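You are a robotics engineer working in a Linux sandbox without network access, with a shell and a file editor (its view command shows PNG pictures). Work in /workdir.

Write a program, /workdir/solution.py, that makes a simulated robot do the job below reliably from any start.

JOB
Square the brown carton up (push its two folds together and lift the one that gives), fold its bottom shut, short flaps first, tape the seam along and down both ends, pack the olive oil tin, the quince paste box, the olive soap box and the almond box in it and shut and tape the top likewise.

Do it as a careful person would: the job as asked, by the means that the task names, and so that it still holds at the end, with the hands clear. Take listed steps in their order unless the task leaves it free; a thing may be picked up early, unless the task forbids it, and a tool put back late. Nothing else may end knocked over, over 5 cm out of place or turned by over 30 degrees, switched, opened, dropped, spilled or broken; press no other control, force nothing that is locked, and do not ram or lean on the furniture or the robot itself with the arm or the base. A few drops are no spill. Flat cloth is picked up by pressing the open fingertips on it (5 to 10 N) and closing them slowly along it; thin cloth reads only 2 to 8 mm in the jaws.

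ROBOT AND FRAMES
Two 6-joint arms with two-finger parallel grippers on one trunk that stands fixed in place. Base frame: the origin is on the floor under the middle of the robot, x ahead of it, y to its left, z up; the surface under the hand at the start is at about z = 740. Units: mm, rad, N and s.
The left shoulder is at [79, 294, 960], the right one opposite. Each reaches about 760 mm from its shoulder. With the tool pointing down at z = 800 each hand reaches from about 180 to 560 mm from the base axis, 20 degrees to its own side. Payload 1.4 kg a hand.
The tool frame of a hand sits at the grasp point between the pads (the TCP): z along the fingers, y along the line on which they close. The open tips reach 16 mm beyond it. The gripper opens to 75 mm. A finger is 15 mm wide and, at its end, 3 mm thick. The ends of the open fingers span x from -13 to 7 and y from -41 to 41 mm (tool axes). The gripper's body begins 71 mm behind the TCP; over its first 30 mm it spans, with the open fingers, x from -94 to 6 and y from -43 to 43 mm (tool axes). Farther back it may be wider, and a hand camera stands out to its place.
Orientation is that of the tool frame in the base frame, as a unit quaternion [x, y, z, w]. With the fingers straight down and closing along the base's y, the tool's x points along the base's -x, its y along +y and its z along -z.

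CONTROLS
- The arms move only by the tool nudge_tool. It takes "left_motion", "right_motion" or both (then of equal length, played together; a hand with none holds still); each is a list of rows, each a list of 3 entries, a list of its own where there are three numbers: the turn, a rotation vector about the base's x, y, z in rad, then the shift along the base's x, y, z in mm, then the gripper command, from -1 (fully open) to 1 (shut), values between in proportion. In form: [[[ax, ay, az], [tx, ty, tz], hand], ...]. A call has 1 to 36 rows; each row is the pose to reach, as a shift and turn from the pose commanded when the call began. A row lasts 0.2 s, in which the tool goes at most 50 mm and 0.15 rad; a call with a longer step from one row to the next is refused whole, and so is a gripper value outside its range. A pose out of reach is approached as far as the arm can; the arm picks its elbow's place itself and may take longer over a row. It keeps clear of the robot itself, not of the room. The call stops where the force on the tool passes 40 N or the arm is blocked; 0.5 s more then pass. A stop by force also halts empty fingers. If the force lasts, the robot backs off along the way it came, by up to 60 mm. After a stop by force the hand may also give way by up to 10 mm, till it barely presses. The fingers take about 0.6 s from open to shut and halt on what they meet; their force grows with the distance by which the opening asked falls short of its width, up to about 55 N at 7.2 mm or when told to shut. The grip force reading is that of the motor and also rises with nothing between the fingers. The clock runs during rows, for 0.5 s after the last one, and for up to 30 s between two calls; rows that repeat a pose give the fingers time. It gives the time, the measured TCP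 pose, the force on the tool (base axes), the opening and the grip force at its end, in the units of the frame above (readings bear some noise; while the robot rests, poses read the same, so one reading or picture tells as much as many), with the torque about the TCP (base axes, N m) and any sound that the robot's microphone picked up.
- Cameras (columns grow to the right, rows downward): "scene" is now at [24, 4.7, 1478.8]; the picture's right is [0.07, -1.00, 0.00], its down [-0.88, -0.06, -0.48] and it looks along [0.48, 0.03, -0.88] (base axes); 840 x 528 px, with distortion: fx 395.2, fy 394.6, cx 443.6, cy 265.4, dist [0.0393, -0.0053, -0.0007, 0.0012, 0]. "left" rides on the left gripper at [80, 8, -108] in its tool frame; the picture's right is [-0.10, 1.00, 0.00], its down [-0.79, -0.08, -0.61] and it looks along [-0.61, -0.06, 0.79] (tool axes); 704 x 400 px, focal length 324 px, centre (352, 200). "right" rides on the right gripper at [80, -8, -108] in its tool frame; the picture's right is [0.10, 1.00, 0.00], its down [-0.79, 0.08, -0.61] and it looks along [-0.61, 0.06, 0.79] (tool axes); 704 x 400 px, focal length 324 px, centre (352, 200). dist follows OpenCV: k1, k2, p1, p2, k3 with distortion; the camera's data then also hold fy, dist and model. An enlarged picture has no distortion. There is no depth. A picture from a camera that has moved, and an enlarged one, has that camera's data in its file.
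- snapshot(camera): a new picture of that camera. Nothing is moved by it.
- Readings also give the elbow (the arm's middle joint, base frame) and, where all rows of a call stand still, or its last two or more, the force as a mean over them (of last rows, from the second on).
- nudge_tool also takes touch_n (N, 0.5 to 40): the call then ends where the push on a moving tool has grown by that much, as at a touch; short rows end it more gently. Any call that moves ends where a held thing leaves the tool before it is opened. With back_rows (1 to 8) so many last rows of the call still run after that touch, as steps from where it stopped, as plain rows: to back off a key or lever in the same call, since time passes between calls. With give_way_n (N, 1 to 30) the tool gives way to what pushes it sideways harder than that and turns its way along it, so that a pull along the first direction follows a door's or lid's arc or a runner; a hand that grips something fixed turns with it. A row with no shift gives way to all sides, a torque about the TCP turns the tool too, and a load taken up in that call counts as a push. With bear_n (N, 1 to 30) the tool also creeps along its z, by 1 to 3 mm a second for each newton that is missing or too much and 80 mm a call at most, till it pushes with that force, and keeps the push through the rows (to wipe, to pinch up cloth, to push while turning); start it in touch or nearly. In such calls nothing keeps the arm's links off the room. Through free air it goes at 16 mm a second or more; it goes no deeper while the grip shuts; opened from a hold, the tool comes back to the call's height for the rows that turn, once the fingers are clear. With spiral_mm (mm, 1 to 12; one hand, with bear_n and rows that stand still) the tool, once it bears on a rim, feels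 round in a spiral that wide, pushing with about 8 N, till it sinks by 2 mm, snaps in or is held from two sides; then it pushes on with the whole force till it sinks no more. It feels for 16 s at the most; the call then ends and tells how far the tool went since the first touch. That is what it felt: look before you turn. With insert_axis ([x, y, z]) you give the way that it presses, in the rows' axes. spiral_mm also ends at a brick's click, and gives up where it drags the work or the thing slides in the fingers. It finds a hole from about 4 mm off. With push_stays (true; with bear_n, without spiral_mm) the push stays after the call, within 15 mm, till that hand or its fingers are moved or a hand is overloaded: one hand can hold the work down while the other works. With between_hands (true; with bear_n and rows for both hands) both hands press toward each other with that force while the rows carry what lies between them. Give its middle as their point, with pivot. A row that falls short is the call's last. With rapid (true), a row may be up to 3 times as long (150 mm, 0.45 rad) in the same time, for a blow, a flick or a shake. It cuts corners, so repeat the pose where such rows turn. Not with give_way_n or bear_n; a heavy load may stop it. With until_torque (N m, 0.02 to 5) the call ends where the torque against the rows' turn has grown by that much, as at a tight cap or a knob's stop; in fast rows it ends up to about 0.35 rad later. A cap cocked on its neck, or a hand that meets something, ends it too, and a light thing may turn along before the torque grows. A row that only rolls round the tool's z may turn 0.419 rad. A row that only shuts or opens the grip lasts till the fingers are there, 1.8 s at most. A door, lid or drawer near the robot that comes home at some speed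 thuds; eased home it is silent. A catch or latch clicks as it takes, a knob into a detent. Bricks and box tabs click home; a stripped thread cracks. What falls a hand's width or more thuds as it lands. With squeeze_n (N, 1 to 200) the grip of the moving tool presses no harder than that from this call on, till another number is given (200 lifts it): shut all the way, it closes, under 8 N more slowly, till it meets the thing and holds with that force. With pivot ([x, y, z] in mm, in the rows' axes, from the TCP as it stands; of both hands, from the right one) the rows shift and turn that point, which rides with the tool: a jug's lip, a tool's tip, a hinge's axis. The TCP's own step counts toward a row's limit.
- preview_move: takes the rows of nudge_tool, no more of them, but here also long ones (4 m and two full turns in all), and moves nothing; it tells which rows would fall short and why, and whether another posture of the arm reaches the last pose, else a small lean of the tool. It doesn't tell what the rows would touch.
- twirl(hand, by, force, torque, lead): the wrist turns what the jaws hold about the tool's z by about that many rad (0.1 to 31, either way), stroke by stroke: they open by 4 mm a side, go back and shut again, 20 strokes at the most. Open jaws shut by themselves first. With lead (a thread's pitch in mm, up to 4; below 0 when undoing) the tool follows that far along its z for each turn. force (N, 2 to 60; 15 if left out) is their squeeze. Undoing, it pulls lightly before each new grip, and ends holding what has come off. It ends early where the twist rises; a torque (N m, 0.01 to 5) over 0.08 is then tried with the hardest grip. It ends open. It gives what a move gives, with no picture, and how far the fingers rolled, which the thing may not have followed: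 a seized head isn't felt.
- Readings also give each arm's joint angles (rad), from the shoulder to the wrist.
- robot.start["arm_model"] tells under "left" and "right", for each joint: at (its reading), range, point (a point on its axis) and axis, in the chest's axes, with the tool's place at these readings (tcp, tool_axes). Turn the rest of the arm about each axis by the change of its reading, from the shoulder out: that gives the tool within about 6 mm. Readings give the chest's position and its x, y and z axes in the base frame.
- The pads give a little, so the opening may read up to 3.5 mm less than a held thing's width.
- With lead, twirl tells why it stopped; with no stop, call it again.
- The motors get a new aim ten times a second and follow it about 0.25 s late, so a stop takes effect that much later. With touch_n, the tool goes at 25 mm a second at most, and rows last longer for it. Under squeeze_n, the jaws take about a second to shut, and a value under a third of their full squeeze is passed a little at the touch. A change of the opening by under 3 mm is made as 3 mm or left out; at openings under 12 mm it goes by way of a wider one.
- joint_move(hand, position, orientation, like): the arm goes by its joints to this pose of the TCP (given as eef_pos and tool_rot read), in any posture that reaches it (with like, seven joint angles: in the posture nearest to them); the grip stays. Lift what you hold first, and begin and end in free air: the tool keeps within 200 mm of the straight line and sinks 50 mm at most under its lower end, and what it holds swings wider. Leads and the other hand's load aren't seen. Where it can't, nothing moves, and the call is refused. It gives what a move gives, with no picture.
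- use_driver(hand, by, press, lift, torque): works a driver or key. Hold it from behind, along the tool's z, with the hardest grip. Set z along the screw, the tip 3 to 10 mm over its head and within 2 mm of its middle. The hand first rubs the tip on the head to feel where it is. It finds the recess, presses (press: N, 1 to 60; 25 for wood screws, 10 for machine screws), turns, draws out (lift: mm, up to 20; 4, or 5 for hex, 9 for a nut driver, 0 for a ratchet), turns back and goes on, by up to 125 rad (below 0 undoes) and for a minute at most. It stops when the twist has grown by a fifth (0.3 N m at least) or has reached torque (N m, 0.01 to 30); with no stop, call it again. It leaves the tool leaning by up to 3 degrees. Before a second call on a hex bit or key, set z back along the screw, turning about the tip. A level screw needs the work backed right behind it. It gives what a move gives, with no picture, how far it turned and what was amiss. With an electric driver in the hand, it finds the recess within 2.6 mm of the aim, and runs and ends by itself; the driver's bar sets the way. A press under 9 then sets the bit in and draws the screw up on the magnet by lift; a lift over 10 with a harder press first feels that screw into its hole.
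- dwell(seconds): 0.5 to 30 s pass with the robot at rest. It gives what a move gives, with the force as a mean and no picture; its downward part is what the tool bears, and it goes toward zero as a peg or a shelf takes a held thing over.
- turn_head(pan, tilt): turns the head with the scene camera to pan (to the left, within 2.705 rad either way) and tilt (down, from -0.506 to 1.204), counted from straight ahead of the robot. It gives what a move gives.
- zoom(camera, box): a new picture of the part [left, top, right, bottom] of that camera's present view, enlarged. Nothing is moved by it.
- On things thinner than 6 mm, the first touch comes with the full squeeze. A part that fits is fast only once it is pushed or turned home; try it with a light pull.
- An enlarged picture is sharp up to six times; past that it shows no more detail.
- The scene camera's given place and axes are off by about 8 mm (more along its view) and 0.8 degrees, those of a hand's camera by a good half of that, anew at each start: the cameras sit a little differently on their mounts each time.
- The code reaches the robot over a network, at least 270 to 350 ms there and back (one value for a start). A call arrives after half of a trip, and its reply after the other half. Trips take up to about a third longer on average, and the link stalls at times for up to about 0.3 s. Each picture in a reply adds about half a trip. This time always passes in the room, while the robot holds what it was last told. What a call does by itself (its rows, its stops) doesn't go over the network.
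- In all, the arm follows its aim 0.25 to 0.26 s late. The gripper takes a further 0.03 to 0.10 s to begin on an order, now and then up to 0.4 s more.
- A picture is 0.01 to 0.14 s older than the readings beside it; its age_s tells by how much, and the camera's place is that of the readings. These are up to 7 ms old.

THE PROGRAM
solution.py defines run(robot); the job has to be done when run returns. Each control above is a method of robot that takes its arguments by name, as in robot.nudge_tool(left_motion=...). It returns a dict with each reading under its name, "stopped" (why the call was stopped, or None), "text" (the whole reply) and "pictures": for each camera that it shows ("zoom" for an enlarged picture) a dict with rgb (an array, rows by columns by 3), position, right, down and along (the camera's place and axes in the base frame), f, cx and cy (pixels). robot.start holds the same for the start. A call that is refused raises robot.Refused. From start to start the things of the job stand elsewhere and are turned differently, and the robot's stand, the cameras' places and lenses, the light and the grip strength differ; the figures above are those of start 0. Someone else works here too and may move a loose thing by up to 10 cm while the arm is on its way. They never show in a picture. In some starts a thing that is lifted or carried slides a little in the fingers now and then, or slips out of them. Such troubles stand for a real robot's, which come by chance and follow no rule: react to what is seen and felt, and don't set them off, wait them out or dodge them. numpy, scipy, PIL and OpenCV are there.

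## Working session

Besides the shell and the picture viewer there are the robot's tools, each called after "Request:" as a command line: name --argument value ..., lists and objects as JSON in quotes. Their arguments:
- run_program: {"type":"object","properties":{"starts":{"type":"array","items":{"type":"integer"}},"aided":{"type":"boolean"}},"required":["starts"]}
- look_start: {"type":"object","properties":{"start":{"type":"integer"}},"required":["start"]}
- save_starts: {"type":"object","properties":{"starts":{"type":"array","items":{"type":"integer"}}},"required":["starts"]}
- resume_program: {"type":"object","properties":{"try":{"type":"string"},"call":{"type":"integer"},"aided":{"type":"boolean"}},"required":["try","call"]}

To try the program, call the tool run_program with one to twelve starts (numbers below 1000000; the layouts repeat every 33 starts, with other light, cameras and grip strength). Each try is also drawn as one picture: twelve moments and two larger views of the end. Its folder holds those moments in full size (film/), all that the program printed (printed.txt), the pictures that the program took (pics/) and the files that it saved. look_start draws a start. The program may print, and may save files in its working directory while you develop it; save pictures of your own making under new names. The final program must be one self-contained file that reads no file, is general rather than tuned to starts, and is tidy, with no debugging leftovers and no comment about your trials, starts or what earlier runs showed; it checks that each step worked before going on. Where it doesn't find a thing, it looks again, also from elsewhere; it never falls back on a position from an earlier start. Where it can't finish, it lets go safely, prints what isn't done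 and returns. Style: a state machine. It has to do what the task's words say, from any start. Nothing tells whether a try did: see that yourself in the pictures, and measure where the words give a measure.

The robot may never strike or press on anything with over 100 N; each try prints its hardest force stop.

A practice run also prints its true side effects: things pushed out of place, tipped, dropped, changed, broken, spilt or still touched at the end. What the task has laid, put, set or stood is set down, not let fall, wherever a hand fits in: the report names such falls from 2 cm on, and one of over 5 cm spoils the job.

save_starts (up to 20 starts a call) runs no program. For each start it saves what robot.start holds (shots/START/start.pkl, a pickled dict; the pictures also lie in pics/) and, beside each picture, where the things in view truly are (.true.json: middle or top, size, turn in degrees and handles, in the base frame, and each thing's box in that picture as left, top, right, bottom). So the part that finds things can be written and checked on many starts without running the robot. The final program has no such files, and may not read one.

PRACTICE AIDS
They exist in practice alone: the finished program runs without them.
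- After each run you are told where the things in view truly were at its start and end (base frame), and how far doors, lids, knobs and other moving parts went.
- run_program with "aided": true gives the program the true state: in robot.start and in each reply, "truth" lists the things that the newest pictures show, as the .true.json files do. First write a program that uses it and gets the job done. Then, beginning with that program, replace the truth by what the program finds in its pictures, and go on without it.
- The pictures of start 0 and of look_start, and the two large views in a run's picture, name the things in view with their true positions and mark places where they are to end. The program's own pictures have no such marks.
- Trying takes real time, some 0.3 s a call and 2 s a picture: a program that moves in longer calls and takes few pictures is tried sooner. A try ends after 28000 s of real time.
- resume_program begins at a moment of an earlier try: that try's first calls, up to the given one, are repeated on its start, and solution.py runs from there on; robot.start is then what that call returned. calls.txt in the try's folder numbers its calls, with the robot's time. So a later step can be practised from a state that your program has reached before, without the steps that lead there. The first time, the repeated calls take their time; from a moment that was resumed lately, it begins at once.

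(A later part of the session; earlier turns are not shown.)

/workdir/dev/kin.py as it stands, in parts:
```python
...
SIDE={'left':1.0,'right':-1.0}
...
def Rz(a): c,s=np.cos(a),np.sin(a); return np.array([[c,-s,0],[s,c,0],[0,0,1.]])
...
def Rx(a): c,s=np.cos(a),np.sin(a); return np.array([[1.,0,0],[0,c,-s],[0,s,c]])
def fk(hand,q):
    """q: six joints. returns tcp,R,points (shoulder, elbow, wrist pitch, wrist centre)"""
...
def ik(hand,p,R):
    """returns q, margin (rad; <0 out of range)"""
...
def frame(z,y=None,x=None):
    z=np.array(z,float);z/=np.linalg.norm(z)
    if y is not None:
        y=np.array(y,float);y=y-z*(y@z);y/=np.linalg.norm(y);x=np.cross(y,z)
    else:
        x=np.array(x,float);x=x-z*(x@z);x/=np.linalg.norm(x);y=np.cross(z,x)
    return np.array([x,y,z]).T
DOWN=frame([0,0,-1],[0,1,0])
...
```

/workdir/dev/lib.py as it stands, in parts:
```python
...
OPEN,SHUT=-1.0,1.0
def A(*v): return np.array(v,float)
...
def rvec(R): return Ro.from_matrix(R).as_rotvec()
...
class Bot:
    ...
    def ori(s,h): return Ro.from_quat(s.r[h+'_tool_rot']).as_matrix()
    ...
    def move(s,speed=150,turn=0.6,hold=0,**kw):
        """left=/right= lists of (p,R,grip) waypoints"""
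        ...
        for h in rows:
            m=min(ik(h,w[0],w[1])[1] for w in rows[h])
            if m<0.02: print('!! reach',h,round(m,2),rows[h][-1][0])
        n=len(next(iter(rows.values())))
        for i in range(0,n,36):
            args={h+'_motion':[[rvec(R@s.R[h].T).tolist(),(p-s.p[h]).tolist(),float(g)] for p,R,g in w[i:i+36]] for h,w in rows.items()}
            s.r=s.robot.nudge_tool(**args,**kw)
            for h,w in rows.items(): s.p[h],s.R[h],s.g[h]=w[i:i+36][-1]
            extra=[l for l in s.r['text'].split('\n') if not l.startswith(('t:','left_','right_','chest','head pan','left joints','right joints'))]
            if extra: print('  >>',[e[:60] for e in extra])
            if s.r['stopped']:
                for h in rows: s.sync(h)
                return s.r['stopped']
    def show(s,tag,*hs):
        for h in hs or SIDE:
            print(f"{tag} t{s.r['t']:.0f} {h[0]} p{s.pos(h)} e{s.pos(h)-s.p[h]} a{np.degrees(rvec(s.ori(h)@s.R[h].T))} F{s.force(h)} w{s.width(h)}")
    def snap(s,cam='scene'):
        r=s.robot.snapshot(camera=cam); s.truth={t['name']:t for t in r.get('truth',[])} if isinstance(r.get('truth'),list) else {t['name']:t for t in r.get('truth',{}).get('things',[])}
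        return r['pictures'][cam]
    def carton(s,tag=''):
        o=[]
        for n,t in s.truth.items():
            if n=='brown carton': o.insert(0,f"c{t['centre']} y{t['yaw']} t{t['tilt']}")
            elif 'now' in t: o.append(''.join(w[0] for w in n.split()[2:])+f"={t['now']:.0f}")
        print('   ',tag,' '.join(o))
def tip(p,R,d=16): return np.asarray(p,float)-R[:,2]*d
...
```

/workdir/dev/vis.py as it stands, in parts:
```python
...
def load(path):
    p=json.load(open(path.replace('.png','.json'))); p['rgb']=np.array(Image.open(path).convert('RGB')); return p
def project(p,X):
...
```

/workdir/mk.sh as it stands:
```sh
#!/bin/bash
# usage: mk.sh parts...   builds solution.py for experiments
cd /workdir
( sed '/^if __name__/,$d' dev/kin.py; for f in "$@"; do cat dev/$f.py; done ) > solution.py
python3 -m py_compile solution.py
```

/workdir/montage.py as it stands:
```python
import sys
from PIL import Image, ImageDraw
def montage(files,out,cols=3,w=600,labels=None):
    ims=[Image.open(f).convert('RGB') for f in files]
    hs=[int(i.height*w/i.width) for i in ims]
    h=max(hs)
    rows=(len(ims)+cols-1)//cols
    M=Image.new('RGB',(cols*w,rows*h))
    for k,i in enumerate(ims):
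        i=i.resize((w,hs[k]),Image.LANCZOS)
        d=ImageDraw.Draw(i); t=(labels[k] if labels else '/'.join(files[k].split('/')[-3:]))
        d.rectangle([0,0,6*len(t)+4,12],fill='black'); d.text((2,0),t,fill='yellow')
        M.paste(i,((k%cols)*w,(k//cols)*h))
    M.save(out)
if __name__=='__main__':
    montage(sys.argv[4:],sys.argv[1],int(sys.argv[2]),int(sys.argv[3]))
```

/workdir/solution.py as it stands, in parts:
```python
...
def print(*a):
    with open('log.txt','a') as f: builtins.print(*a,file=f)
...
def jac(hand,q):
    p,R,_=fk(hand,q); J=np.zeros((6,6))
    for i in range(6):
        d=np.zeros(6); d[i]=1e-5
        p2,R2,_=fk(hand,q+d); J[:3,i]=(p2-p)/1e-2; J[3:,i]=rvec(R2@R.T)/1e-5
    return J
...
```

```bash
cd /workdir; python3 - <<'E'
exec(open('/workdir/solution.py').read())
import builtins; print=builtins.print
np.set_printoptions(precision=3)
for l in open('runs/010_start14/lag.jsonl'):
    h,qc,q,F,T=json.loads(l); q=np.array(q); dq=np.array(qc)-q
    if np.abs(dq).max()<0.02: continue
    tau=-jac(h,q).T@np.r_[F,T]
    print(h[0],dq,tau,np.round(tau/dq,0))
E
```

```text
l [ 0.025  0.019 -0.011 -0.044 -0.02   0.023] [ 1.223  0.105 -1.472 -1.075 -0.095  0.226] [ 49.   6. 131.  25.   5.  10.]
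r [ 0.026  0.003 -0.002  0.003 -0.037  0.019] [ 1.427 -0.236 -0.392 -0.218 -0.626  0.178] [ 54. -87. 228. -76.  17.   9.]
l [ 0.058  0.051 -0.019 -0.148 -0.09   0.05 ] [ 4.617  2.882 -1.137 -1.78  -0.42   0.385] [80. 56. 59. 12.  5.  8.]
r [ 0.052  0.005  0.002  0.008 -0.157  0.046] [ 4.011  0.671  0.95   0.431 -1.869  0.518] [ 78. 130. 617.  51.  12.  11.]
l [ 0.101  0.066 -0.022 -0.244 -0.092  0.077] [ 7.87   4.703 -1.382 -2.47  -0.493  0.544] [78. 72. 62. 10.  5.  7.]
r [ 0.077  0.01   0.005  0.005 -0.257  0.074] [ 5.935  1.212  1.09   0.276 -2.793  0.791] [ 77. 117. 203.  56.  11.  11.]
l [ 0.027  0.019 -0.018 -0.044 -0.036  0.027] [ 1.52   0.248 -1.592 -1.554 -0.397  0.296] [57. 13. 88. 36. 11. 11.]
r [ 0.037  0.012  0.009 -0.005 -0.047  0.013] [ 2.658  1.557  1.401  0.331 -0.774  0.168] [ 71. 128. 158. -73.  17.  13.]
l [ 0.05   0.034 -0.017 -0.13  -0.122  0.06 ] [ 3.818  1.496 -1.201 -1.802 -1.136  0.604] [77. 44. 70. 14.  9. 10.]
r [ 0.073  0.034  0.025 -0.026 -0.151  0.036] [ 5.46   3.711  2.815  0.274 -1.722  0.331] [ 75. 108. 114. -11.  11.   9.]
l [ 0.072  0.045 -0.013 -0.219 -0.186  0.087] [ 5.36   2.353 -2.125 -3.089 -1.616  0.828] [ 74.  52. 159.  14.   9.  10.]
r [ 0.105  0.062  0.029 -0.045 -0.237  0.053] [ 7.865  5.491  3.45  -0.179 -2.448  0.49 ] [ 75.  88. 118.   4.  10.   9.]
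l [ 0.035  0.028 -0.023 -0.037 -0.036  0.008] [ 1.822  0.669 -1.099 -1.105  0.015  0.078] [53. 24. 48. 30. -0.  9.]
r [ 0.028  0.032  0.003  0.002 -0.027  0.002] [ 1.26   1.299  0.662 -0.105  0.09  -0.018] [ 44.  41. 190. -49.  -3.  -7.]
```

```bash
cd /workdir; cat >> dev/lib.py <<'E'
STIFF=np.array([80,80,80,10,10,10.])
def press(hand,p,R,F,at=None):
    """commanded pose that makes the tool at (p,R) push with F at the point `at` (default: the fingertips)"""
    q,m=ik(hand,p,R)
    arm=(R[:,2]*14 if at is None else np.asarray(at)-p)/1000
    F=np.asarray(F,float)
    return fk(hand,q+jac(hand,q).T@np.r_[F,np.cross(arm,F)]/STIFF)[:2]
E
sed -i "s/not l.startswith(('t:'/not l.startswith(('stops so','t:'/" dev/lib.py
cat > dev/e1.py <<'E'
def run(robot):
    b=Bot(robot)
    for tl,tr,F in [(0.6,0.0,12),(0.7,0.0,22)]:
        b.snap(); c=A(*b.truth['brown carton']['centre']); a=np.radians(b.truth['brown carton']['yaw']); u=A(np.cos(a),np.sin(a),0)
        Y=Rz(a+np.pi/2)
        RL=Y@Rx(-tl)@DOWN; RR=Y@Rx(tr)@DOWN
        pl=c-u*125; pr=c+u*275; pl[2]=pr[2]=770
        b.move(left=(tip(pl,RL),RL,SHUT),right=(tip(pr,RR),RR,SHUT),hold=1)
        for h in SIDE:
            b.move(**{h:(b.p[h]-[0,0,45],)},speed=20,touch_n=5); b.show('touch',h)
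        L0,R0=b.p['left']+u*14,b.p['right']-u*14
        b.move(left=press('left',L0,RL,u*3+[0,0,-3]),right=press('right',R0,RR,-u*3+[0,0,-1]),speed=40,hold=1)
        b.move(left=press('left',L0,RL,u*F+[0,0,-3]),right=press('right',R0,RR,-u*F),speed=40,hold=1); b.show('push')
        for dz in [10,25,40]:
            b.move(right=press('right',R0+[0,0,dz],RR,-u*F+[0,0,2]),speed=30,hold=2); b.show('lift')
            print('  R',np.degrees(rvec(b.ori('left')@DOWN.T)),np.degrees(rvec(b.ori('right')@DOWN.T)))
            b.snap(); b.carton()
        if b.truth['brown carton left wall']['now']>6: return
        b.move(right=press('right',R0,RR,-u*F),speed=40)
        b.move(left=[(L0-u*14,RL),(L0-u*14+[0,0,40],)],right=[(R0+u*14,RR),(R0+u*14+[0,0,40],)],speed=80)
E
./mk.sh head lib e1
```

```text
(no output)
```

Request:
run_program --starts '[14]' --aided true

```text
start 14: the program ran to its end; ended at 46 s after 26 calls; force stops 0; side effects: produce carton is still touched; produce carton right is still touched; produce carton back is still touched; picture: runs/011_start14/film.png
truly, at the start (base frame, mm): brown carton middle [400.0, -75.0, 742.0], turned -90.0 degrees; olive oil tin middle [264.0, 101.0, 759.0], turned 86.0 degrees; brown carton inside top [355.0, -75.0, 818.0], turned -90.0 degrees; quince paste box middle [455.0, 331.0, 756.0], turned -35.0 degrees; olive soap box middle [545.0, 126.0, 755.0], turned 119.0 degrees; almond box middle [352.0, 225.0, 759.0], turned -99.0 degrees; brown carton front bottom flap middle [311.0, -75.0, 742.0], turned to 0.0 degrees (shut 90.0, open 0.0); brown carton left bottom flap middle [315.0, -40.0, 748.0], turned to 0.0 degrees (shut 90.0, open 0.0); brown carton left wall middle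 [400.0, -40.0, 748.0], turned to 2.0 degrees (shut 90.0, open 0.0); brown carton back bottom flap middle [311.0, -225.0, 751.0], turned to 0.0 degrees (shut 90.0, open 0.0); brown carton back wall middle [400.0, -225.0, 751.0], turned to 178.0 degrees (shut 90.0, open 0.0); brown carton left top flap middle [485.0, -40.0, 748.0], turned to 0.0 degrees (shut 90.0, open 0.0); brown carton front top flap middle [489.0, -75.0, 742.0], turned to 0.0 degrees (shut 90.0, open 0.0); brown carton back top flap middle [489.0, -225.0, 751.0], turned to 0.0 degrees (shut 90.0, open 0.0); green tape gun middle [424.0, -486.0, 769.0], turned 10.0 degrees
truly, at the end (base frame, mm): brown carton middle [397.0, -71.0, 742.0], turned -90.0 degrees; olive oil tin middle [264.0, 101.0, 759.0], turned 86.0 degrees; brown carton inside top [352.0, -71.0, 818.0], turned -90.0 degrees; quince paste box middle [455.0, 331.0, 756.0], turned -35.0 degrees; olive soap box middle [545.0, 126.0, 755.0], turned 119.0 degrees; almond box middle [352.0, 225.0, 759.0], turned -99.0 degrees; brown carton right wall middle [397.0, -253.0, 768.0], turned to 20.3 degrees (shut 90.0, open 0.0); brown carton left wall middle [397.0, -31.0, 772.0], turned to 20.3 degrees (shut 90.0, open 0.0); brown carton back wall middle [397.0, -212.0, 798.0], turned to 159.7 degrees (shut 90.0, open 0.0); brown carton right bottom flap middle [312.0, -252.0, 768.0], turned to -0.0 degrees (shut 90.0, open 0.0); brown carton left bottom flap middle [312.0, -31.0, 772.0], turned to 0.0 degrees (shut 90.0, open 0.0); brown carton left top flap middle [482.0, -31.0, 772.0], turned to 0.0 degrees (shut 90.0, open 0.0); brown carton back bottom flap middle [308.0, -212.0, 798.0], turned to 0.0 degrees (shut 90.0, open 0.0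); brown carton back top flap middle [486.0, -212.0, 798.0], turned to 0.0 degrees (shut 90.0, open 0.0); brown carton front bottom flap middle [308.0, -71.0, 742.0], turned to 0.2 degrees (shut 90.0, open 0.0); brown carton front top flap middle [486.0, -72.0, 742.0], turned to 0.1 degrees (shut 90.0, open 0.0)
truly, parts that move: brown carton front bottom flap turns from 90 (shut) to 0 (open) degrees: 0 at the start, 0 to 0.2 on the way, 0.2 at the end; brown carton left bottom flap turns from 90 (shut) to 0 (open) degrees: 0 at the start, 0 to 0 on the way, 0 at the end; brown carton left wall turns from 90 (shut) to 0 (open) degrees: 2 at the start, 2 to 20.3 on the way, 20.3 at the end; brown carton back bottom flap turns from 90 (shut) to 0 (open) degrees: 0 at the start, 0 to 0 on the way, 0 at the end; brown carton back wall turns from 90 (shut) to 0 (open) degrees: 178 at the start, 159.7 to 178 on the way, 159.7 at the end; brown carton left top flap turns from 90 (shut) to 0 (open) degrees: 0 at the start, 0 to 0 on the way, 0 at the end; brown carton front top flap turns from 90 (shut) to 0 (open) degrees: 0 at the start, 0 to 0.1 on the way, 0.1 at the end; brown carton back top flap turns from 90 (shut) to 0 (open) degrees: 0 at the start, 0 to 0 on the way, 0 at the end
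```

```bash
cd /workdir; ./lg
```

```text
/workdir/runs/011_start14
  >> ['stopped in row 11 (left hand): the force on the tool changed']
touch t7 l p[400.6  58.3 757.6] e[0. 0. 0.] a[0. 0. 0.] F[ 0.6 -0.4  0.9] w0.0
  >> ['stopped in row 12 (right hand): the force on the tool change']
touch t10 r p[ 403.4 -349.3  755.9] e[0. 0. 0.] a[0. 0. 0.] F[-2.  -0.5  0.5] w0.0
push t14 l p[398.3  44.3 758.6] e[ -1.3  40.1 -16.6] a[7.9 1.9 2.9] F[-0.6 13.5  2.4] w0.0
push t14 r p[ 402.3 -330.4  756. ] e[  5.6 -51.1  -3. ] a[-10.8  -1.4  -0.1] F[  2.1 -11.9   0.1] w0.0
lift t16 l p[398.3  44.3 758.6] e[ -1.3  40.1 -16.6] a[7.9 1.9 2.9] F[-1.2 12.4  3.5] w0.0
lift t16 r p[ 401.4 -330.2  762.5] e[  3.6 -50.7 -10. ] a[-10.8  -0.9  -0.3] F[  0.4 -11.6  -1.8] w0.0
  R [-34.7   0.1  -0.3] [ 1.6  0.5 -0.6]
     c[399.0, -71.0, 744.0] y-90.0 t1 lw=2 bw=178 ltf=0 lbf=0 btf=0 bbf=0 ftf=0 fbf=0
lift t18 l p[398.3  44.3 758.6] e[ -1.3  40.1 -16.6] a[7.9 1.9 2.9] F[-1.2 12.7  3.8] w0.0
lift t18 r p[ 399.8 -329.5  778.4] e[  1.9 -50.   -9.2] a[-10.8  -0.4  -0.2] F[  0.2 -10.9  -1.5] w0.0
  R [-34.7   0.1  -0.3] [ 1.6  0.9 -0.6]
     c[398.0, -71.0, 748.0] y-90.0 t3 lw=2 bw=178 ltf=0 lbf=0 btf=0 bbf=0 ftf=0 fbf=0
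lift t21 l p[398.3  44.2 758.6] e[ -1.3  40.  -16.6] a[7.9 1.9 2.9] F[-1.4 12.5  3.8] w0.0
lift t21 r p[ 398.  -328.3  793.6] e[  0.  -48.8  -9.1] a[-10.4  -0.3  -0.2] F[  0.1 -10.1  -0.8] w0.0
  R [-34.7   0.1  -0.3] [ 1.9  1.  -0.6]
     c[398.0, -71.0, 753.0] y-91.0 t6 lw=2 bw=178 ltf=0 lbf=0 btf=0 bbf=0 ftf=0 fbf=0
  >> ['stopped in row 11 (left hand): the force on the tool changed']
touch t31 l p[399.8  62.5 756.9] e[0. 0. 0.] a[0. 0. 0.] F[-0.5  0.5 -0.5] w0.0
  >> ['stopped in row 11 (right hand): the force on the tool change']
touch t34 r p[ 395.7 -347.2  755.9] e[0. 0. 0.] a[0. 0. 0.] F[ 0.3 -0.8  0.9] w0.0
push t39 l p[394.1  43.9 758.9] e[  2.   61.4 -38.7] a[13.5  3.5  6.2] F[-4.  19.9  4.3] w0.0
push t39 r p[ 395.1 -327.5  756. ] e[ 14.2 -93.5 -12.4] a[-21.6  -3.5   0.5] F[  3.3 -20.5   1.7] w0.0
lift t41 l p[394.3  44.  759. ] e[  2.2  61.5 -38.6] a[13.7  3.4  6.4] F[-1.  19.9  2.8] w0.0
lift t41 r p[ 394.1 -327.   764.6] e[ 12.1 -92.9 -17.2] a[-21.4  -3.3   0.5] F[  1.  -20.1  -0.7] w0.0
  R [-41.    0.8  -0.6] [ 1.1  0.2 -0.5]
     c[397.0, -71.0, 742.0] y-90.0 t0 lw=5 bw=175 lbf=0 ltf=0 bbf=0 btf=0 fbf=0 ftf=0
lift t43 l p[394.4  44.  759. ] e[  2.3  61.5 -38.6] a[13.7  3.4  6.4] F[-0.8 19.9  2.7] w0.0
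lift t43 r p[ 394.1 -324.4  781.5] e[ 11.9 -90.3 -15.4] a[-20.9  -3.1   0.5] F[  0.2 -19.6   0.3] w0.0
  R [-41.    0.8  -0.6] [ 1.7  0.3 -0.5]
     c[397.0, -71.0, 742.0] y-90.0 t0 lw=12 bw=168 rbf=-0 lbf=0 ltf=0 bbf=0 btf=0 fbf=0 ftf=0
lift t45 l p[394.6  43.8 759. ] e[  2.5  61.3 -38.6] a[13.5  3.4  6.4] F[-1.1 19.3  2.5] w0.0
lift t45 r p[ 394.  -318.7  802.8] e[ 11.6 -84.6  -9.2] a[-19.8  -3.1   0.5] F[  0.6 -18.4   2.5] w0.0
  R [-41.1   0.8  -0.6] [ 2.7  0.3 -0.5]
     c[397.0, -71.0, 742.0] y-90.0 t0 lw=20 bw=160 rbf=-0 lbf=0 ltf=0 bbf=0 btf=0 fbf=0 ftf=0
```

```bash
cd /workdir; cat > dev/e1.py <<'E'
Z=A(0,0,1)
def run(robot):
    b=Bot(robot)
    tl,tr,F=0.7,0.0,22
    b.snap(); c=A(*b.truth['brown carton']['centre']); a=np.radians(b.truth['brown carton']['yaw']); u=A(np.cos(a),np.sin(a),0)
    Y=Rz(a+np.pi/2)
    RL=Y@Rx(-tl)@DOWN; RR=Y@Rx(tr)@DOWN
    pl=c-u*125; pr=c+u*275; pl[2]=pr[2]=770
    b.move(left=(tip(pl,RL),RL,SHUT),right=(tip(pr,RR),RR,SHUT),hold=1)
    for h in SIDE:
        b.move(**{h:(b.p[h]-[0,0,45],)},speed=20,touch_n=5); b.show('touch',h)
    L0,R0=b.p['left']+u*14,b.p['right']-u*14
    b.move(left=press('left',L0,RL,u*3+[0,0,-3]),right=press('right',R0,RR,-u*3+[0,0,-1]),speed=40,hold=1)
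    b.move(left=press('left',L0,RL,u*F+[0,0,-3]),right=press('right',R0,RR,-u*F),speed=60,hold=1); b.show('push')
    b.move(right=press('right',R0+[0,0,35],RR,-u*F+[0,0,2]),speed=30,hold=1); b.show('lift')
    b.snap(); b.carton()
    c=A(*b.truth['brown carton']['centre']); H=c+u*110+[0,0,2]
    def at(deg,F,off=0):
        th=np.radians(deg); tilt=np.interp(deg,[15,50,90],[0,0.6,0.8]); R=Y@Rx(tilt)@DOWN
        e=u*np.cos(th)+Z*np.sin(th); n=u*np.sin(th)-Z*np.cos(th)
        p=H+e*np.interp(deg,[15,50],[150,140])+n*(np.interp(deg,[15,50],[8,5])+off)
        return press('right',tip(p,R),R,-u*F)
    RL2=Y@Rx(-0.95)@DOWN; Lt=L0+RL[:,2]*16
    b.move(left=press('left',L0,RL,u*5+[0,0,-3]),right=at(20,5),speed=60); b.show('20')
    b.snap(); b.carton()
    last=20
    for top in [60,90,105,118]:
        ds=np.linspace(last,top,6)[1:]
        b.move(left=press('left',tip(Lt,RL2),RL2,u*2+[0,0,-3]),right=[at(d,2) for d in ds],speed=60,hold=2); b.show(str(top))
        b.snap(); b.carton('held')
        last=top-40
        b.move(right=[at(d,0) for d in np.linspace(top,last,5)],speed=60,hold=2)
        b.snap(); b.carton('back')
    robot.dwell(seconds=10); b.snap(); b.carton('later')
E
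./mk.sh head lib e1
```

```text
(no output)
```

Request:
run_program --starts '[14]' --aided true

```text
start 14: the program ran to its end; ended at 65 s after 28 calls; force stops 0; side effects: produce carton right is still touched; produce carton back is still touched; picture: runs/012_start14/film.png
truly, at the start (base frame, mm): brown carton middle [400.0, -75.0, 742.0], turned -90.0 degrees; olive oil tin middle [264.0, 101.0, 759.0], turned 86.0 degrees; brown carton inside top [355.0, -75.0, 818.0], turned -90.0 degrees; quince paste box middle [455.0, 331.0, 756.0], turned -35.0 degrees; olive soap box middle [545.0, 126.0, 755.0], turned 119.0 degrees; almond box middle [352.0, 225.0, 759.0], turned -99.0 degrees; brown carton front bottom flap middle [311.0, -75.0, 742.0], turned to 0.0 degrees (shut 90.0, open 0.0); brown carton left bottom flap middle [315.0, -40.0, 748.0], turned to 0.0 degrees (shut 90.0, open 0.0); brown carton left wall middle [400.0, -40.0, 748.0], turned to 2.0 degrees (shut 90.0, open 0.0); brown carton back bottom flap middle [311.0, -225.0, 751.0], turned to 0.0 degrees (shut 90.0, open 0.0); brown carton back wall middle [400.0, -225.0, 751.0], turned to 178.0 degrees (shut 90.0, open 0.0); brown carton left top flap middle [485.0, -40.0, 748.0], turned to 0.0 degrees (shut 90.0, open 0.0); brown carton front top flap middle [489.0, -75.0, 742.0], turned to 0.0 degrees (shut 90.0, open 0.0); brown carton back top flap middle [489.0, -225.0, 751.0], turned to 0.0 degrees (shut 90.0, open 0.0); green tape gun middle [424.0, -486.0, 769.0], turned 10.0 degrees
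truly, at the end (base frame, mm): brown carton middle [393.0, -76.0, 742.0], turned -89.0 degrees; olive oil tin middle [262.0, 113.0, 759.0], turned 89.0 degrees; brown carton inside top [349.0, -77.0, 818.0], turned -89.0 degrees; quince paste box middle [455.0, 331.0, 756.0], turned -35.0 degrees; olive soap box middle [545.0, 126.0, 755.0], turned 119.0 degrees; almond box middle [352.0, 225.0, 759.0], turned -99.0 degrees; brown carton left wall middle [391.0, 26.0, 818.0], turned to 82.2 degrees (shut 90.0, open 0.0); brown carton right wall middle [396.0, -198.0, 818.0], turned to 82.2 degrees (shut 90.0, open 0.0); brown carton left top flap middle [476.0, 27.0, 818.0], turned to 1.3 degrees (shut 90.0, open 0.0); brown carton left bottom flap middle [306.0, 24.0, 818.0], turned to 1.4 degrees (shut 90.0, open 0.0); brown carton back wall middle [394.0, -96.0, 894.0], turned to 97.8 degrees (shut 90.0, open 0.0); brown carton right bottom flap middle [311.0, -199.0, 818.0], turned to -0.0 degrees (shut 90.0, open 0.0); brown carton right top flap middle [481.0, -196.0, 818.0], turned to 0.0 degrees (shut 90.0, open 0.0); brown carton back bottom flap middle [305.0, -98.0, 894.0], turned to 0.0 degrees (shut 90.0, open 0.0); brown carton front top flap middle [482.0, -74.0, 742.0], turned to 0.3 degrees (shut 90.0, open 0.0); brown carton back top flap middle [483.0, -94.0, 894.0], turned to 0.0 degrees (shut 90.0, open 0.0)
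truly, parts that move: brown carton front bottom flap turns from 90 (shut) to 0 (open) degrees: 0 at the start, 0 to 0 on the way, 0 at the end; brown carton left bottom flap turns from 90 (shut) to 0 (open) degrees: 0 at the start, 0 to 3.3 on the way, 1.4 at the end; brown carton left wall turns from 90 (shut) to 0 (open) degrees: 2 at the start, 2 to 118.2 on the way, 82.2 at the end; brown carton back bottom flap turns from 90 (shut) to 0 (open) degrees: 0 at the start, 0 to 0 on the way, 0 at the end; brown carton back wall turns from 90 (shut) to 0 (open) degrees: 178 at the start, 61.8 to 178 on the way, 97.8 at the end; brown carton left top flap turns from 90 (shut) to 0 (open) degrees: 0 at the start, 0 to 3.1 on the way, 1.3 at the end; brown carton front top flap turns from 90 (shut) to 0 (open) degrees: 0 at the start, 0 to 0.3 on the way, 0.3 at the end; brown carton back top flap turns from 90 (shut) to 0 (open) degrees: 0 at the start, 0 to 0 on the way, 0 at the end
```

```bash
cd /workdir; ./lg; d=$(ls -d runs/* | tail -1); python3 montage.py m.png 3 560 $(ls $d/pics/*.png | grep -v 000_ | tail -9)
```

```text
/workdir/runs/012_start14
  >> ['stopped in row 11 (left hand): the force on the tool changed']
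touch t7 l p[399.8  59.1 757. ] e[0. 0. 0.] a[0. 0. 0.] F[ 0.6 -0.1  1. ] w0.0
  >> ['stopped in row 12 (right hand): the force on the tool change']
touch t10 r p[ 405.2 -349.3  756.1] e[0. 0. 0.] a[0. 0. 0.] F[1.  0.  1.1] w0.0
push t15 l p[397.3  45.9 759. ] e[  5.1  67.1 -39.1] a[13.8  3.6  7. ] F[-3.  23.4  3.3] w0.0
push t15 r p[ 402.2 -325.1  756.5] e[ 12.1 -90.8 -11.9] a[-20.   -3.1   0.4] F[  0.3 -21.6   0.4] w0.0
lift t17 l p[396.3  42.4 759. ] e[  4.1  63.6 -39.1] a[13.8  3.6  6.7] F[-2.8 21.1  2.3] w0.0
lift t17 r p[ 402.2 -322.6  794.2] e[ 10.6 -88.2 -13.1] a[-19.5  -2.5   0.7] F[ -0.7 -18.3   2.6] w0.0
     c[398.0, -72.0, 742.0] y-90.0 t0 lw=16 bw=164 ltf=0 lbf=0 rbf=-0 btf=0 bbf=0 ftf=0 fbf=0
20 t20 l p[396.9  46.2 757. ] e[-0.1 12.2  0.5] a[1.4 1.1 0.8] F[-2.6  4.8  3.7] w0.0
20 t20 r p[ 395.8 -328.8  798.3] e[  0.3 -26.4  -6.9] a[-6.7  0.6  0. ] F[ 4.  -5.  -1.3] w0.0
     c[395.0, -73.0, 744.0] y-91.0 t1 lw=15 bw=165 ltf=0 lbf=0 rbf=-0 btf=0 bbf=0 ftf=0 fbf=0
60 t23 l p[397.5  51.2 754.9] e[ 1.4  3.  10. ] a[-0.5  0.4  0.2] F[-0.6  3.3  4.3] w0.0
60 t23 r p[ 398.2 -272.9  872.4] e[  1.4 -14.2  -6.2] a[-2.7 -0.4  0.2] F[ 1.9 -3.4  0. ] w0.0
    held c[396.0, -72.0, 742.0] y-90.0 t0 lw=57 ltf=0 lbf=0 bw=123 rbf=-0 btf=0 ftf=0 bbf=0 fbf=0
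    back c[394.0, -72.0, 742.0] y-91.0 t0 lw=20 bw=160 ltf=0 lbf=0 rbf=-0 btf=0 bbf=0 ftf=0 fbf=0
90 t32 l p[397.5  51.2 754.8] e[1.4 3.  9.9] a[-0.7  0.4  0.2] F[-0.5  3.3  4.5] w0.0
90 t32 r p[ 394.5 -192.6  908.9] e[-2.4 -0.1 10.5] a[ 2.   0.9 -0.5] F[ 2.6 -2.7  4.9] w0.0
    held c[393.0, -72.0, 743.0] y-90.0 t1 lw=92 rw=92 ltf=0 lbf=2 rtf=0 rbf=-0 bw=88 ftf=0 btf=0 bbf=0
    back c[393.0, -72.0, 742.0] y-90.0 t0 lw=50 ltf=0 bw=130 lbf=2 rbf=-0 ftf=0 btf=0 bbf=0 fbf=0
105 t40 l p[397.5  51.2 754.8] e[1.4 3.  9.9] a[-0.8  0.4  0.2] F[-0.8  3.3  4.7] w0.0
105 t40 r p[ 396.1 -154.9  905.3] e[-0.9  1.4 10.4] a[ 2.8  1.2 -0.2] F[ 2.6 -1.5  3.8] w0.0
    held c[393.0, -72.0, 743.0] y-90.0 t1 lw=106 rw=106 ltf=0 lbf=3 rtf=0 rbf=-0 bw=74 ftf=0 btf=0 bbf=0
    back c[393.0, -72.0, 742.0] y-90.0 t0 lw=66 ltf=0 lbf=1 bw=114 rtf=0 rbf=-0 ftf=0 btf=0 bbf=0 fbf=0
118 t49 l p[397.5  51.2 754.8] e[1.4 3.  9.9] a[-0.8  0.6  0.3] F[-0.6  2.7  3.4] w0.0
118 t49 r p[ 397.3 -126.5  895.2] e[ 0.2 -0.  10.8] a[2.1 0.1 0. ] F[ 0.6 -2.   3.5] w0.0
    held c[393.0, -74.0, 743.0] y-89.0 t1 lw=118 rw=118 ltf=3 lbf=3 rtf=0 rbf=-0 bw=62 btf=0 ftf=0 bbf=0
    back c[393.0, -76.0, 742.0] y-89.0 t0 lw=82 ltf=1 lbf=1 bw=98 rbf=-0 rtf=0 bbf=0 ftf=0 btf=0 fbf=0
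    later c[393.0, -76.0, 742.0] y-89.0 t0 lw=82 rw=82 ltf=1 lbf=1 bw=98 rbf=-0 rtf=0 bbf=0 ftf=0 btf=0
```

View /workdir/m.png

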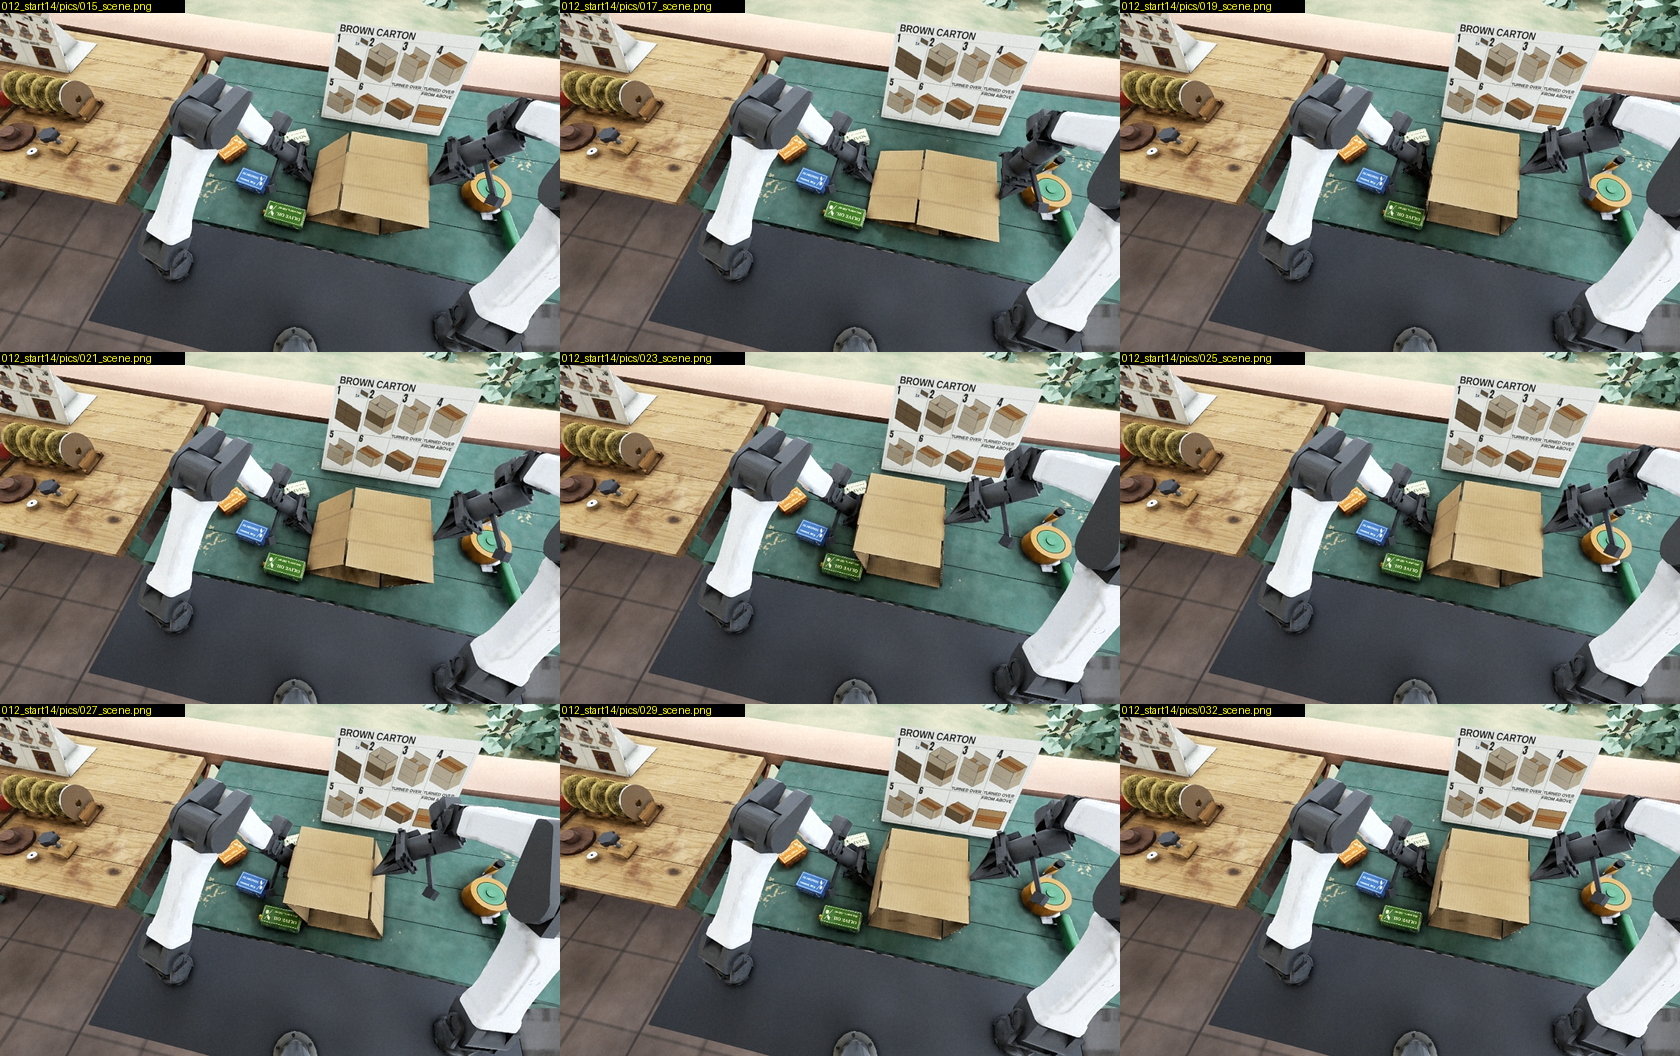

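```bash
cd /workdir; cat > dev/e1.py <<'E'
Z=A(0,0,1)
def run(robot):
    b=Bot(robot)
    b.move(right=(b.p['right']+[0,-40,-8],),speed=40,hold=2); b.snap(); b.carton('a'); b.show('a')
    b.move(right=(b.p['right']+[0,-40,-15],),speed=40,hold=2); b.snap(); b.carton('b'); b.show('b')
    b.move(right=(b.p['right']+[0,-40,-15],),speed=40,hold=2); b.snap(); b.carton('b'); b.show('b')
    robot.dwell(seconds=20); b.snap(); b.carton('later')
E
./mk.sh head lib e1
```

```text
(no output)
```

Request:
resume_program --try "012_start14" --call 28 --aided true

```text
start 14: the program ran to its end; ended at 95 s after 8 calls; force stops 0; side effects: none; picture: runs/013_start14/film.png
truly, at the start (base frame, mm): brown carton middle [400.0, -75.0, 742.0], turned -90.0 degrees; olive oil tin middle [264.0, 101.0, 759.0], turned 86.0 degrees; brown carton inside top [355.0, -75.0, 818.0], turned -90.0 degrees; quince paste box middle [455.0, 331.0, 756.0], turned -35.0 degrees; olive soap box middle [545.0, 126.0, 755.0], turned 119.0 degrees; almond box middle [352.0, 225.0, 759.0], turned -99.0 degrees; brown carton front bottom flap middle [311.0, -75.0, 742.0], turned to 0.0 degrees (shut 90.0, open 0.0); brown carton left bottom flap middle [315.0, -40.0, 748.0], turned to 0.0 degrees (shut 90.0, open 0.0); brown carton left wall middle [400.0, -40.0, 748.0], turned to 2.0 degrees (shut 90.0, open 0.0); brown carton back bottom flap middle [311.0, -225.0, 751.0], turned to 0.0 degrees (shut 90.0, open 0.0); brown carton back wall middle [400.0, -225.0, 751.0], turned to 178.0 degrees (shut 90.0, open 0.0); brown carton left top flap middle [485.0, -40.0, 748.0], turned to 0.0 degrees (shut 90.0, open 0.0); brown carton front top flap middle [489.0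, -75.0, 742.0], turned to 0.0 degrees (shut 90.0, open 0.0); brown carton back top flap middle [489.0, -225.0, 751.0], turned to 0.0 degrees (shut 90.0, open 0.0); green tape gun middle [424.0, -486.0, 769.0], turned 10.0 degrees
truly, at the end (base frame, mm): brown carton middle [393.0, -76.0, 742.0], turned -89.0 degrees; olive oil tin middle [262.0, 113.0, 759.0], turned 89.0 degrees; brown carton inside top [349.0, -76.0, 818.0], turned -89.0 degrees; quince paste box middle [455.0, 331.0, 756.0], turned -35.0 degrees; olive soap box middle [545.0, 126.0, 755.0], turned 119.0 degrees; almond box middle [352.0, 225.0, 759.0], turned -99.0 degrees; brown carton left wall middle [392.0, -6.0, 807.0], turned to 55.8 degrees (shut 90.0, open 0.0); brown carton left top flap middle [477.0, -5.0, 806.0], turned to 1.3 degrees (shut 90.0, open 0.0); brown carton left bottom flap middle [307.0, -9.0, 806.0], turned to 1.4 degrees (shut 90.0, open 0.0); brown carton right wall middle [396.0, -229.0, 805.0], turned to 55.8 degrees (shut 90.0, open 0.0); brown carton right bottom flap middle [311.0, -231.0, 805.0], turned to -0.0 degrees (shut 90.0, open 0.0); brown carton right top flap middle [481.0, -228.0, 805.0], turned to 0.0 degrees (shut 90.0, open 0.0); brown carton front top flap middle [482.0, -74.0, 742.0], turned to 0.3 degrees (shut 90.0, open 0.0); brown carton front bottom flap middle [305.0, -77.0, 742.0], turned to 0.0 degrees (shut 90.0, open 0.0); green tape gun middle [424.0, -486.0, 769.0], turned 10.0 degrees; brown carton back wall middle [395.0, -160.0, 870.0], turned to 124.2 degrees (shut 90.0, open 0.0)
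truly, parts that move: brown carton front bottom flap turns from 90 (shut) to 0 (open) degrees: 0 at the start, 0 to 0 on the way, 0 at the end; brown carton left bottom flap turns from 90 (shut) to 0 (open) degrees: 0 at the start, 0 to 3.3 on the way, 1.4 at the end; brown carton left wall turns from 90 (shut) to 0 (open) degrees: 2 at the start, 2 to 118.2 on the way, 55.8 at the end; brown carton back bottom flap turns from 90 (shut) to 0 (open) degrees: 0 at the start, 0 to 0 on the way, 0 at the end; brown carton back wall turns from 90 (shut) to 0 (open) degrees: 178 at the start, 61.8 to 178 on the way, 124.2 at the end; brown carton left top flap turns from 90 (shut) to 0 (open) degrees: 0 at the start, 0 to 3.1 on the way, 1.3 at the end; brown carton front top flap turns from 90 (shut) to 0 (open) degrees: 0 at the start, 0 to 0.3 on the way, 0.3 at the end; brown carton back top flap turns from 90 (shut) to 0 (open) degrees: 0 at the start, 0 to 0 on the way, 0 at the end
```

```bash
cd /workdir; ./lg; tail -5 runs/012_start14/calls.txt; cat $(ls -d runs/* | tail -1)/calls.txt | tail -12
```

```text
/workdir/runs/013_start14
    a c[393.0, -76.0, 742.0] y-89.0 t0 lw=64 ltf=1 lbf=1 bw=116 rbf=-0 rtf=0 bbf=0 ftf=0 btf=0 fbf=0
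a t68 l p[397.8  51.2 754.5] e[0. 0. 0.] a[0.  0.1 0.1] F[-0.3  3.2  4.6] w0.0
a t68 r p[ 395.3 -264.   892.7] e[ 0.1 -3.9 -6. ] a[-1.9 -0.2  0.3] F[-3.1  0.3  2.7] w0.0
    b c[393.0, -76.0, 742.0] y-89.0 t0 lw=56 ltf=1 lbf=1 rbf=-0 bw=124 ftf=0 fbf=0 bbf=0 btf=0
b t70 l p[397.7  51.2 754.5] e[-0.1  0.   0. ] a[0.  0.1 0.1] F[-0.2  3.5  4.3] w0.0
b t70 r p[ 395.5 -303.7  871.6] e[  0.3  -3.6 -12.1] a[-2.7 -0.5  0.9] F[-3.1  2.5  0.2] w0.0
    b c[393.0, -76.0, 742.0] y-89.0 t0 lw=56 ltf=1 lbf=1 rbf=-0 ftf=0 fbf=0 bw=124 bbf=0 btf=0
b t73 l p[397.7  51.2 754.5] e[-0.1  0.   0. ] a[0.  0.1 0.1] F[-0.7  3.2  4.2] w0.0
b t73 r p[ 395.7 -345.   856.9] e[  0.5  -4.9 -11.8] a[-2.8 -0.4  0.8] F[-3.2  2.3  0.3] w0.0
    later c[393.0, -76.0, 742.0] y-89.0 t0 lw=56 ltf=1 lbf=1 rbf=-0 ftf=0 fbf=0 bw=124 bbf=0 btf=0
24 49.4 s snapshot
25 53.2 s nudge_tool
26 53.5 s snapshot
27 64.5 s dwell
28 64.8 s snapshot
25 53.2 s nudge_tool
26 53.5 s snapshot
27 64.5 s dwell
28 64.8 s snapshot
29 67.5 s nudge_tool
30 67.8 s snapshot
31 70.4 s nudge_tool
32 70.7 s snapshot
33 73.3 s nudge_tool
34 73.7 s snapshot
35 94.6 s dwell
36 95.0 s snapshot
```

```bash
cd /workdir; cat > dev/camerr.py <<'E'
import sys; sys.path.insert(0,'dev')
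from vis import *
from kin import *
from scipy.optimize import least_squares
np.set_printoptions(suppress=True,precision=1,linewidth=170)
def corners(t):
    s=np.array(t['size'])/2
    C=np.array([[a,b,c] for a in(-1,1) for b in(-1,1) for c in(-1,1)])*s
    return C@Rz(np.radians(t['yaw'])).T+t['centre']
for i in range(0,33,2):
    o=f'{i:2d}'
    for c in ['scene','left','right']:
        p=load(f'shots/{i}/pics/000_{c}.png'); T=json.load(open(f'shots/{i}/pics/000_{c}.true.json'))['things']
        H,W=p['rgb'].shape[:2]
        D=[]
        for t in T:
            if t['name'].endswith('box') and 'box' in t:
                uv=project(p,corners(t)); bb=np.r_[uv.min(0),uv.max(0)]; d=np.array(t['box'])-bb
                if abs(d[0]-d[2])<5 and abs(d[1]-d[3])<5: D.append([(d[0]+d[2])/2,(d[1]+d[3])/2])
        o+=f' | {c} '+(str(np.degrees(np.mean(D,0)/p['f']))+f' n{len(D)}' if D else '-')
    print(o)
E
python3 dev/camerr.py
```

```text
 0 | scene [-0.4 -0.4] n2 | left [ 1.7 -1.7] n2 | right [ 0.2 -1.2] n2
 2 | scene [ 0.  -0.3] n3 | left [-0.   1.9] n1 | right [0.1 4. ] n1
 4 | scene [-0.4 -0.4] n3 | left [-1.5 -0.4] n1 | right [ 1.4 -3.2] n2
 6 | scene [ 0.4 -0.4] n3 | left [ 0.1 -1.3] n1 | right [ 1.6 -0.5] n1
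 8 | scene [ 0.3 -0.8] n2 | left [-1.5  1.3] n1 | right -
10 | scene [-0.1 -0.2] n3 | left - | right [-1.6 -0.3] n1
12 | scene [0.9 0.8] n3 | left [ 1.5 -2.7] n1 | right -
14 | scene [0. 0.] n1 | left [ 0.1 -1.2] n2 | right -
16 | scene [1.2 0.5] n3 | left - | right -
18 | scene [-0.5  0.2] n3 | left [ 1.1 -1.3] n2 | right -
20 | scene [0.2 0.4] n2 | left [-1.5  0.1] n2 | right [-2.  -1.2] n1
22 | scene [0.3 1. ] n3 | left - | right [3.  1.2] n1
24 | scene [0. 0.] n3 | left - | right -
26 | scene [ 0.5 -0.4] n2 | left [ 2.3 -2.2] n2 | right [ 3.6 -3.4] n2
28 | scene [ 0.9 -0.3] n3 | left [2.3 0.7] n1 | right -
30 | scene [ 0.5 -0.4] n3 | left [-0.5 -0.7] n1 | right [1.  4.5] n1
32 | scene [-0.6  0.2] n3 | left [ 1.4 -0.1] n1 | right [ 3.1 -3.9] n1
```

```bash
cd /workdir; cat > dev/reach1.py <<'E'
import sys; sys.path.insert(0,'dev')
from kin import *
np.set_printoptions(suppress=True,precision=2,linewidth=170)
def clampR(hand,beta,pitch,sgn):
    s=SIDE[hand]; n=np.array([0,-s,0.]); d=np.array([np.cos(pitch),0,-np.sin(pitch)])
    z=n*np.sin(beta)+d*np.cos(beta)
    return frame(z,x=sgn*n)
for X0,Y0 in [(450,-60),(450,0),(400,-60)]:
  print(X0,Y0)
  for beta in [40,50,60,70]:
    for sgn in [1,-1]:
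        o=f' b{beta} camera {"in " if sgn>0 else "out"}'
        for hand in SIDE:
            ms=[]
            for pitch,z in [(-20,816),(0,816),(20,816),(45,880),(70,890),(90,866),(110,866),(130,866)]:
                R=clampR(hand,np.radians(beta),np.radians(pitch),sgn)
                p=np.array([X0,Y0+SIDE[hand]*111,z])-R[:,2]*14
                ms.append(ik(hand,p,R)[1])
            o+=' '+str(np.array(ms))
        print(o)
E
python3 dev/reach1.py
```

```text
450 -60
 b40 camera in  [-0.75 -0.43  0.04  0.25  0.18  0.17  0.19 -0.12] [-0.9  -0.5   0.09  0.55  0.56  0.56  0.2  -0.3 ]
 b40 camera out [-0.81 -0.51  0.02  0.69  0.98  0.85  0.28 -0.29] [-1.06 -0.76 -0.14  0.54  0.65  0.64  0.1  -0.16]
 b50 camera in  [-0.65 -0.34  0.08  0.27  0.19  0.17  0.18  0.09] [-0.81 -0.38  0.22  0.59  0.63  0.64  0.23 -0.2 ]
 b50 camera out [-0.79 -0.52 -0.04  0.65  0.86  0.73  0.47 -0.04] [-1.02 -0.69 -0.08  0.56  0.57  0.56  0.14 -0.03]
 b60 camera in  [-0.53 -0.23  0.13  0.26  0.18  0.14  0.14  0.18] [-0.74 -0.25  0.36  0.4   0.46  0.5   0.24 -0.14]
 b60 camera out [-0.73 -0.48 -0.07  0.64  0.66  0.56  0.46  0.09] [-0.97 -0.59  0.03  0.46  0.46  0.46  0.15 -0.41]
 b70 camera in  [-0.38 -0.12  0.18  0.23  0.11  0.04  0.    0.02] [-0.71 -0.12  0.18  0.23  0.29  0.34  0.21 -0.1 ]
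 b70 camera out [-0.64 -0.41 -0.07  0.55  0.46  0.38  0.31  0.23] [-0.95 -0.47  0.22  0.26  0.28  0.3   0.1  -0.35]
450 0
 b40 camera in  [-0.84 -0.49  0.03  0.38  0.36  0.36  0.32 -0.2 ] [-0.84 -0.49  0.03  0.38  0.36  0.36  0.32 -0.2 ]
 b40 camera out [-0.95 -0.66 -0.09  0.59  0.83  0.77  0.2  -0.2 ] [-0.95 -0.66 -0.09  0.59  0.83  0.77  0.2  -0.2 ]
 b50 camera in  [-0.74 -0.38  0.1   0.42  0.4   0.4   0.41 -0.06] [-0.74 -0.38  0.1   0.42  0.4   0.4   0.41 -0.06]
 b50 camera out [-0.92 -0.63 -0.11  0.57  0.77  0.69  0.31 -0.01] [-0.92 -0.63 -0.11  0.57  0.77  0.69  0.31 -0.01]
 b60 camera in  [-0.62 -0.26  0.19  0.45  0.43  0.43  0.44  0.06] [-0.62 -0.26  0.19  0.45  0.43  0.43  0.44  0.06]
 b60 camera out [-0.85 -0.56 -0.08  0.59  0.56  0.51  0.42 -0.17] [-0.85 -0.56 -0.08  0.59  0.56  0.51  0.42 -0.17]
 b70 camera in  [-0.5  -0.14  0.28  0.32  0.32  0.31  0.31  0.18] [-0.5  -0.14  0.28  0.32  0.32  0.31  0.31  0.18]
 b70 camera out [-0.76 -0.47 -0.02  0.4   0.36  0.32  0.29 -0.01] [-0.76 -0.47 -0.02  0.4   0.36  0.32  0.29 -0.01]
400 -60
 b40 camera in  [-0.95 -0.64 -0.16  0.21  0.14  0.12  0.15  0.13] [-1.12 -0.74 -0.12  0.47  0.57  0.57  0.34 -0.07]
 b40 camera out [-0.98 -0.69 -0.15  0.51  0.92  0.92  0.49 -0.09] [-1.28 -1.04 -0.43  0.35  0.68  0.67  0.27 -0.24]
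 b50 camera in  [-0.84 -0.55 -0.13  0.24  0.15  0.13  0.14  0.2 ] [-1.03 -0.6   0.03  0.56  0.63  0.66  0.37 -0.01]
 b50 camera out [-0.97 -0.72 -0.24  0.46  0.83  0.75  0.62  0.13] [-1.24 -0.97 -0.36  0.37  0.58  0.58  0.29 -0.18]
 b60 camera in  [-0.72 -0.43 -0.07  0.24  0.14  0.09  0.09  0.14] [-0.96 -0.45  0.22  0.39  0.46  0.51  0.37  0.04]
 b60 camera out [-0.92 -0.69 -0.28  0.44  0.69  0.57  0.46  0.37] [-1.2  -0.85 -0.21  0.42  0.46  0.46  0.29 -0.14]
 b70 camera in  [-0.56 -0.31 -0.02  0.2   0.07 -0.02 -0.07 -0.06] [-0.96 -0.32  0.16  0.22  0.29  0.35  0.33  0.05]
 b70 camera out [-0.83 -0.62 -0.28  0.45  0.5   0.4   0.31  0.23] [-1.19 -0.71  0.06  0.25  0.24  0.27  0.23 -0.13]
```

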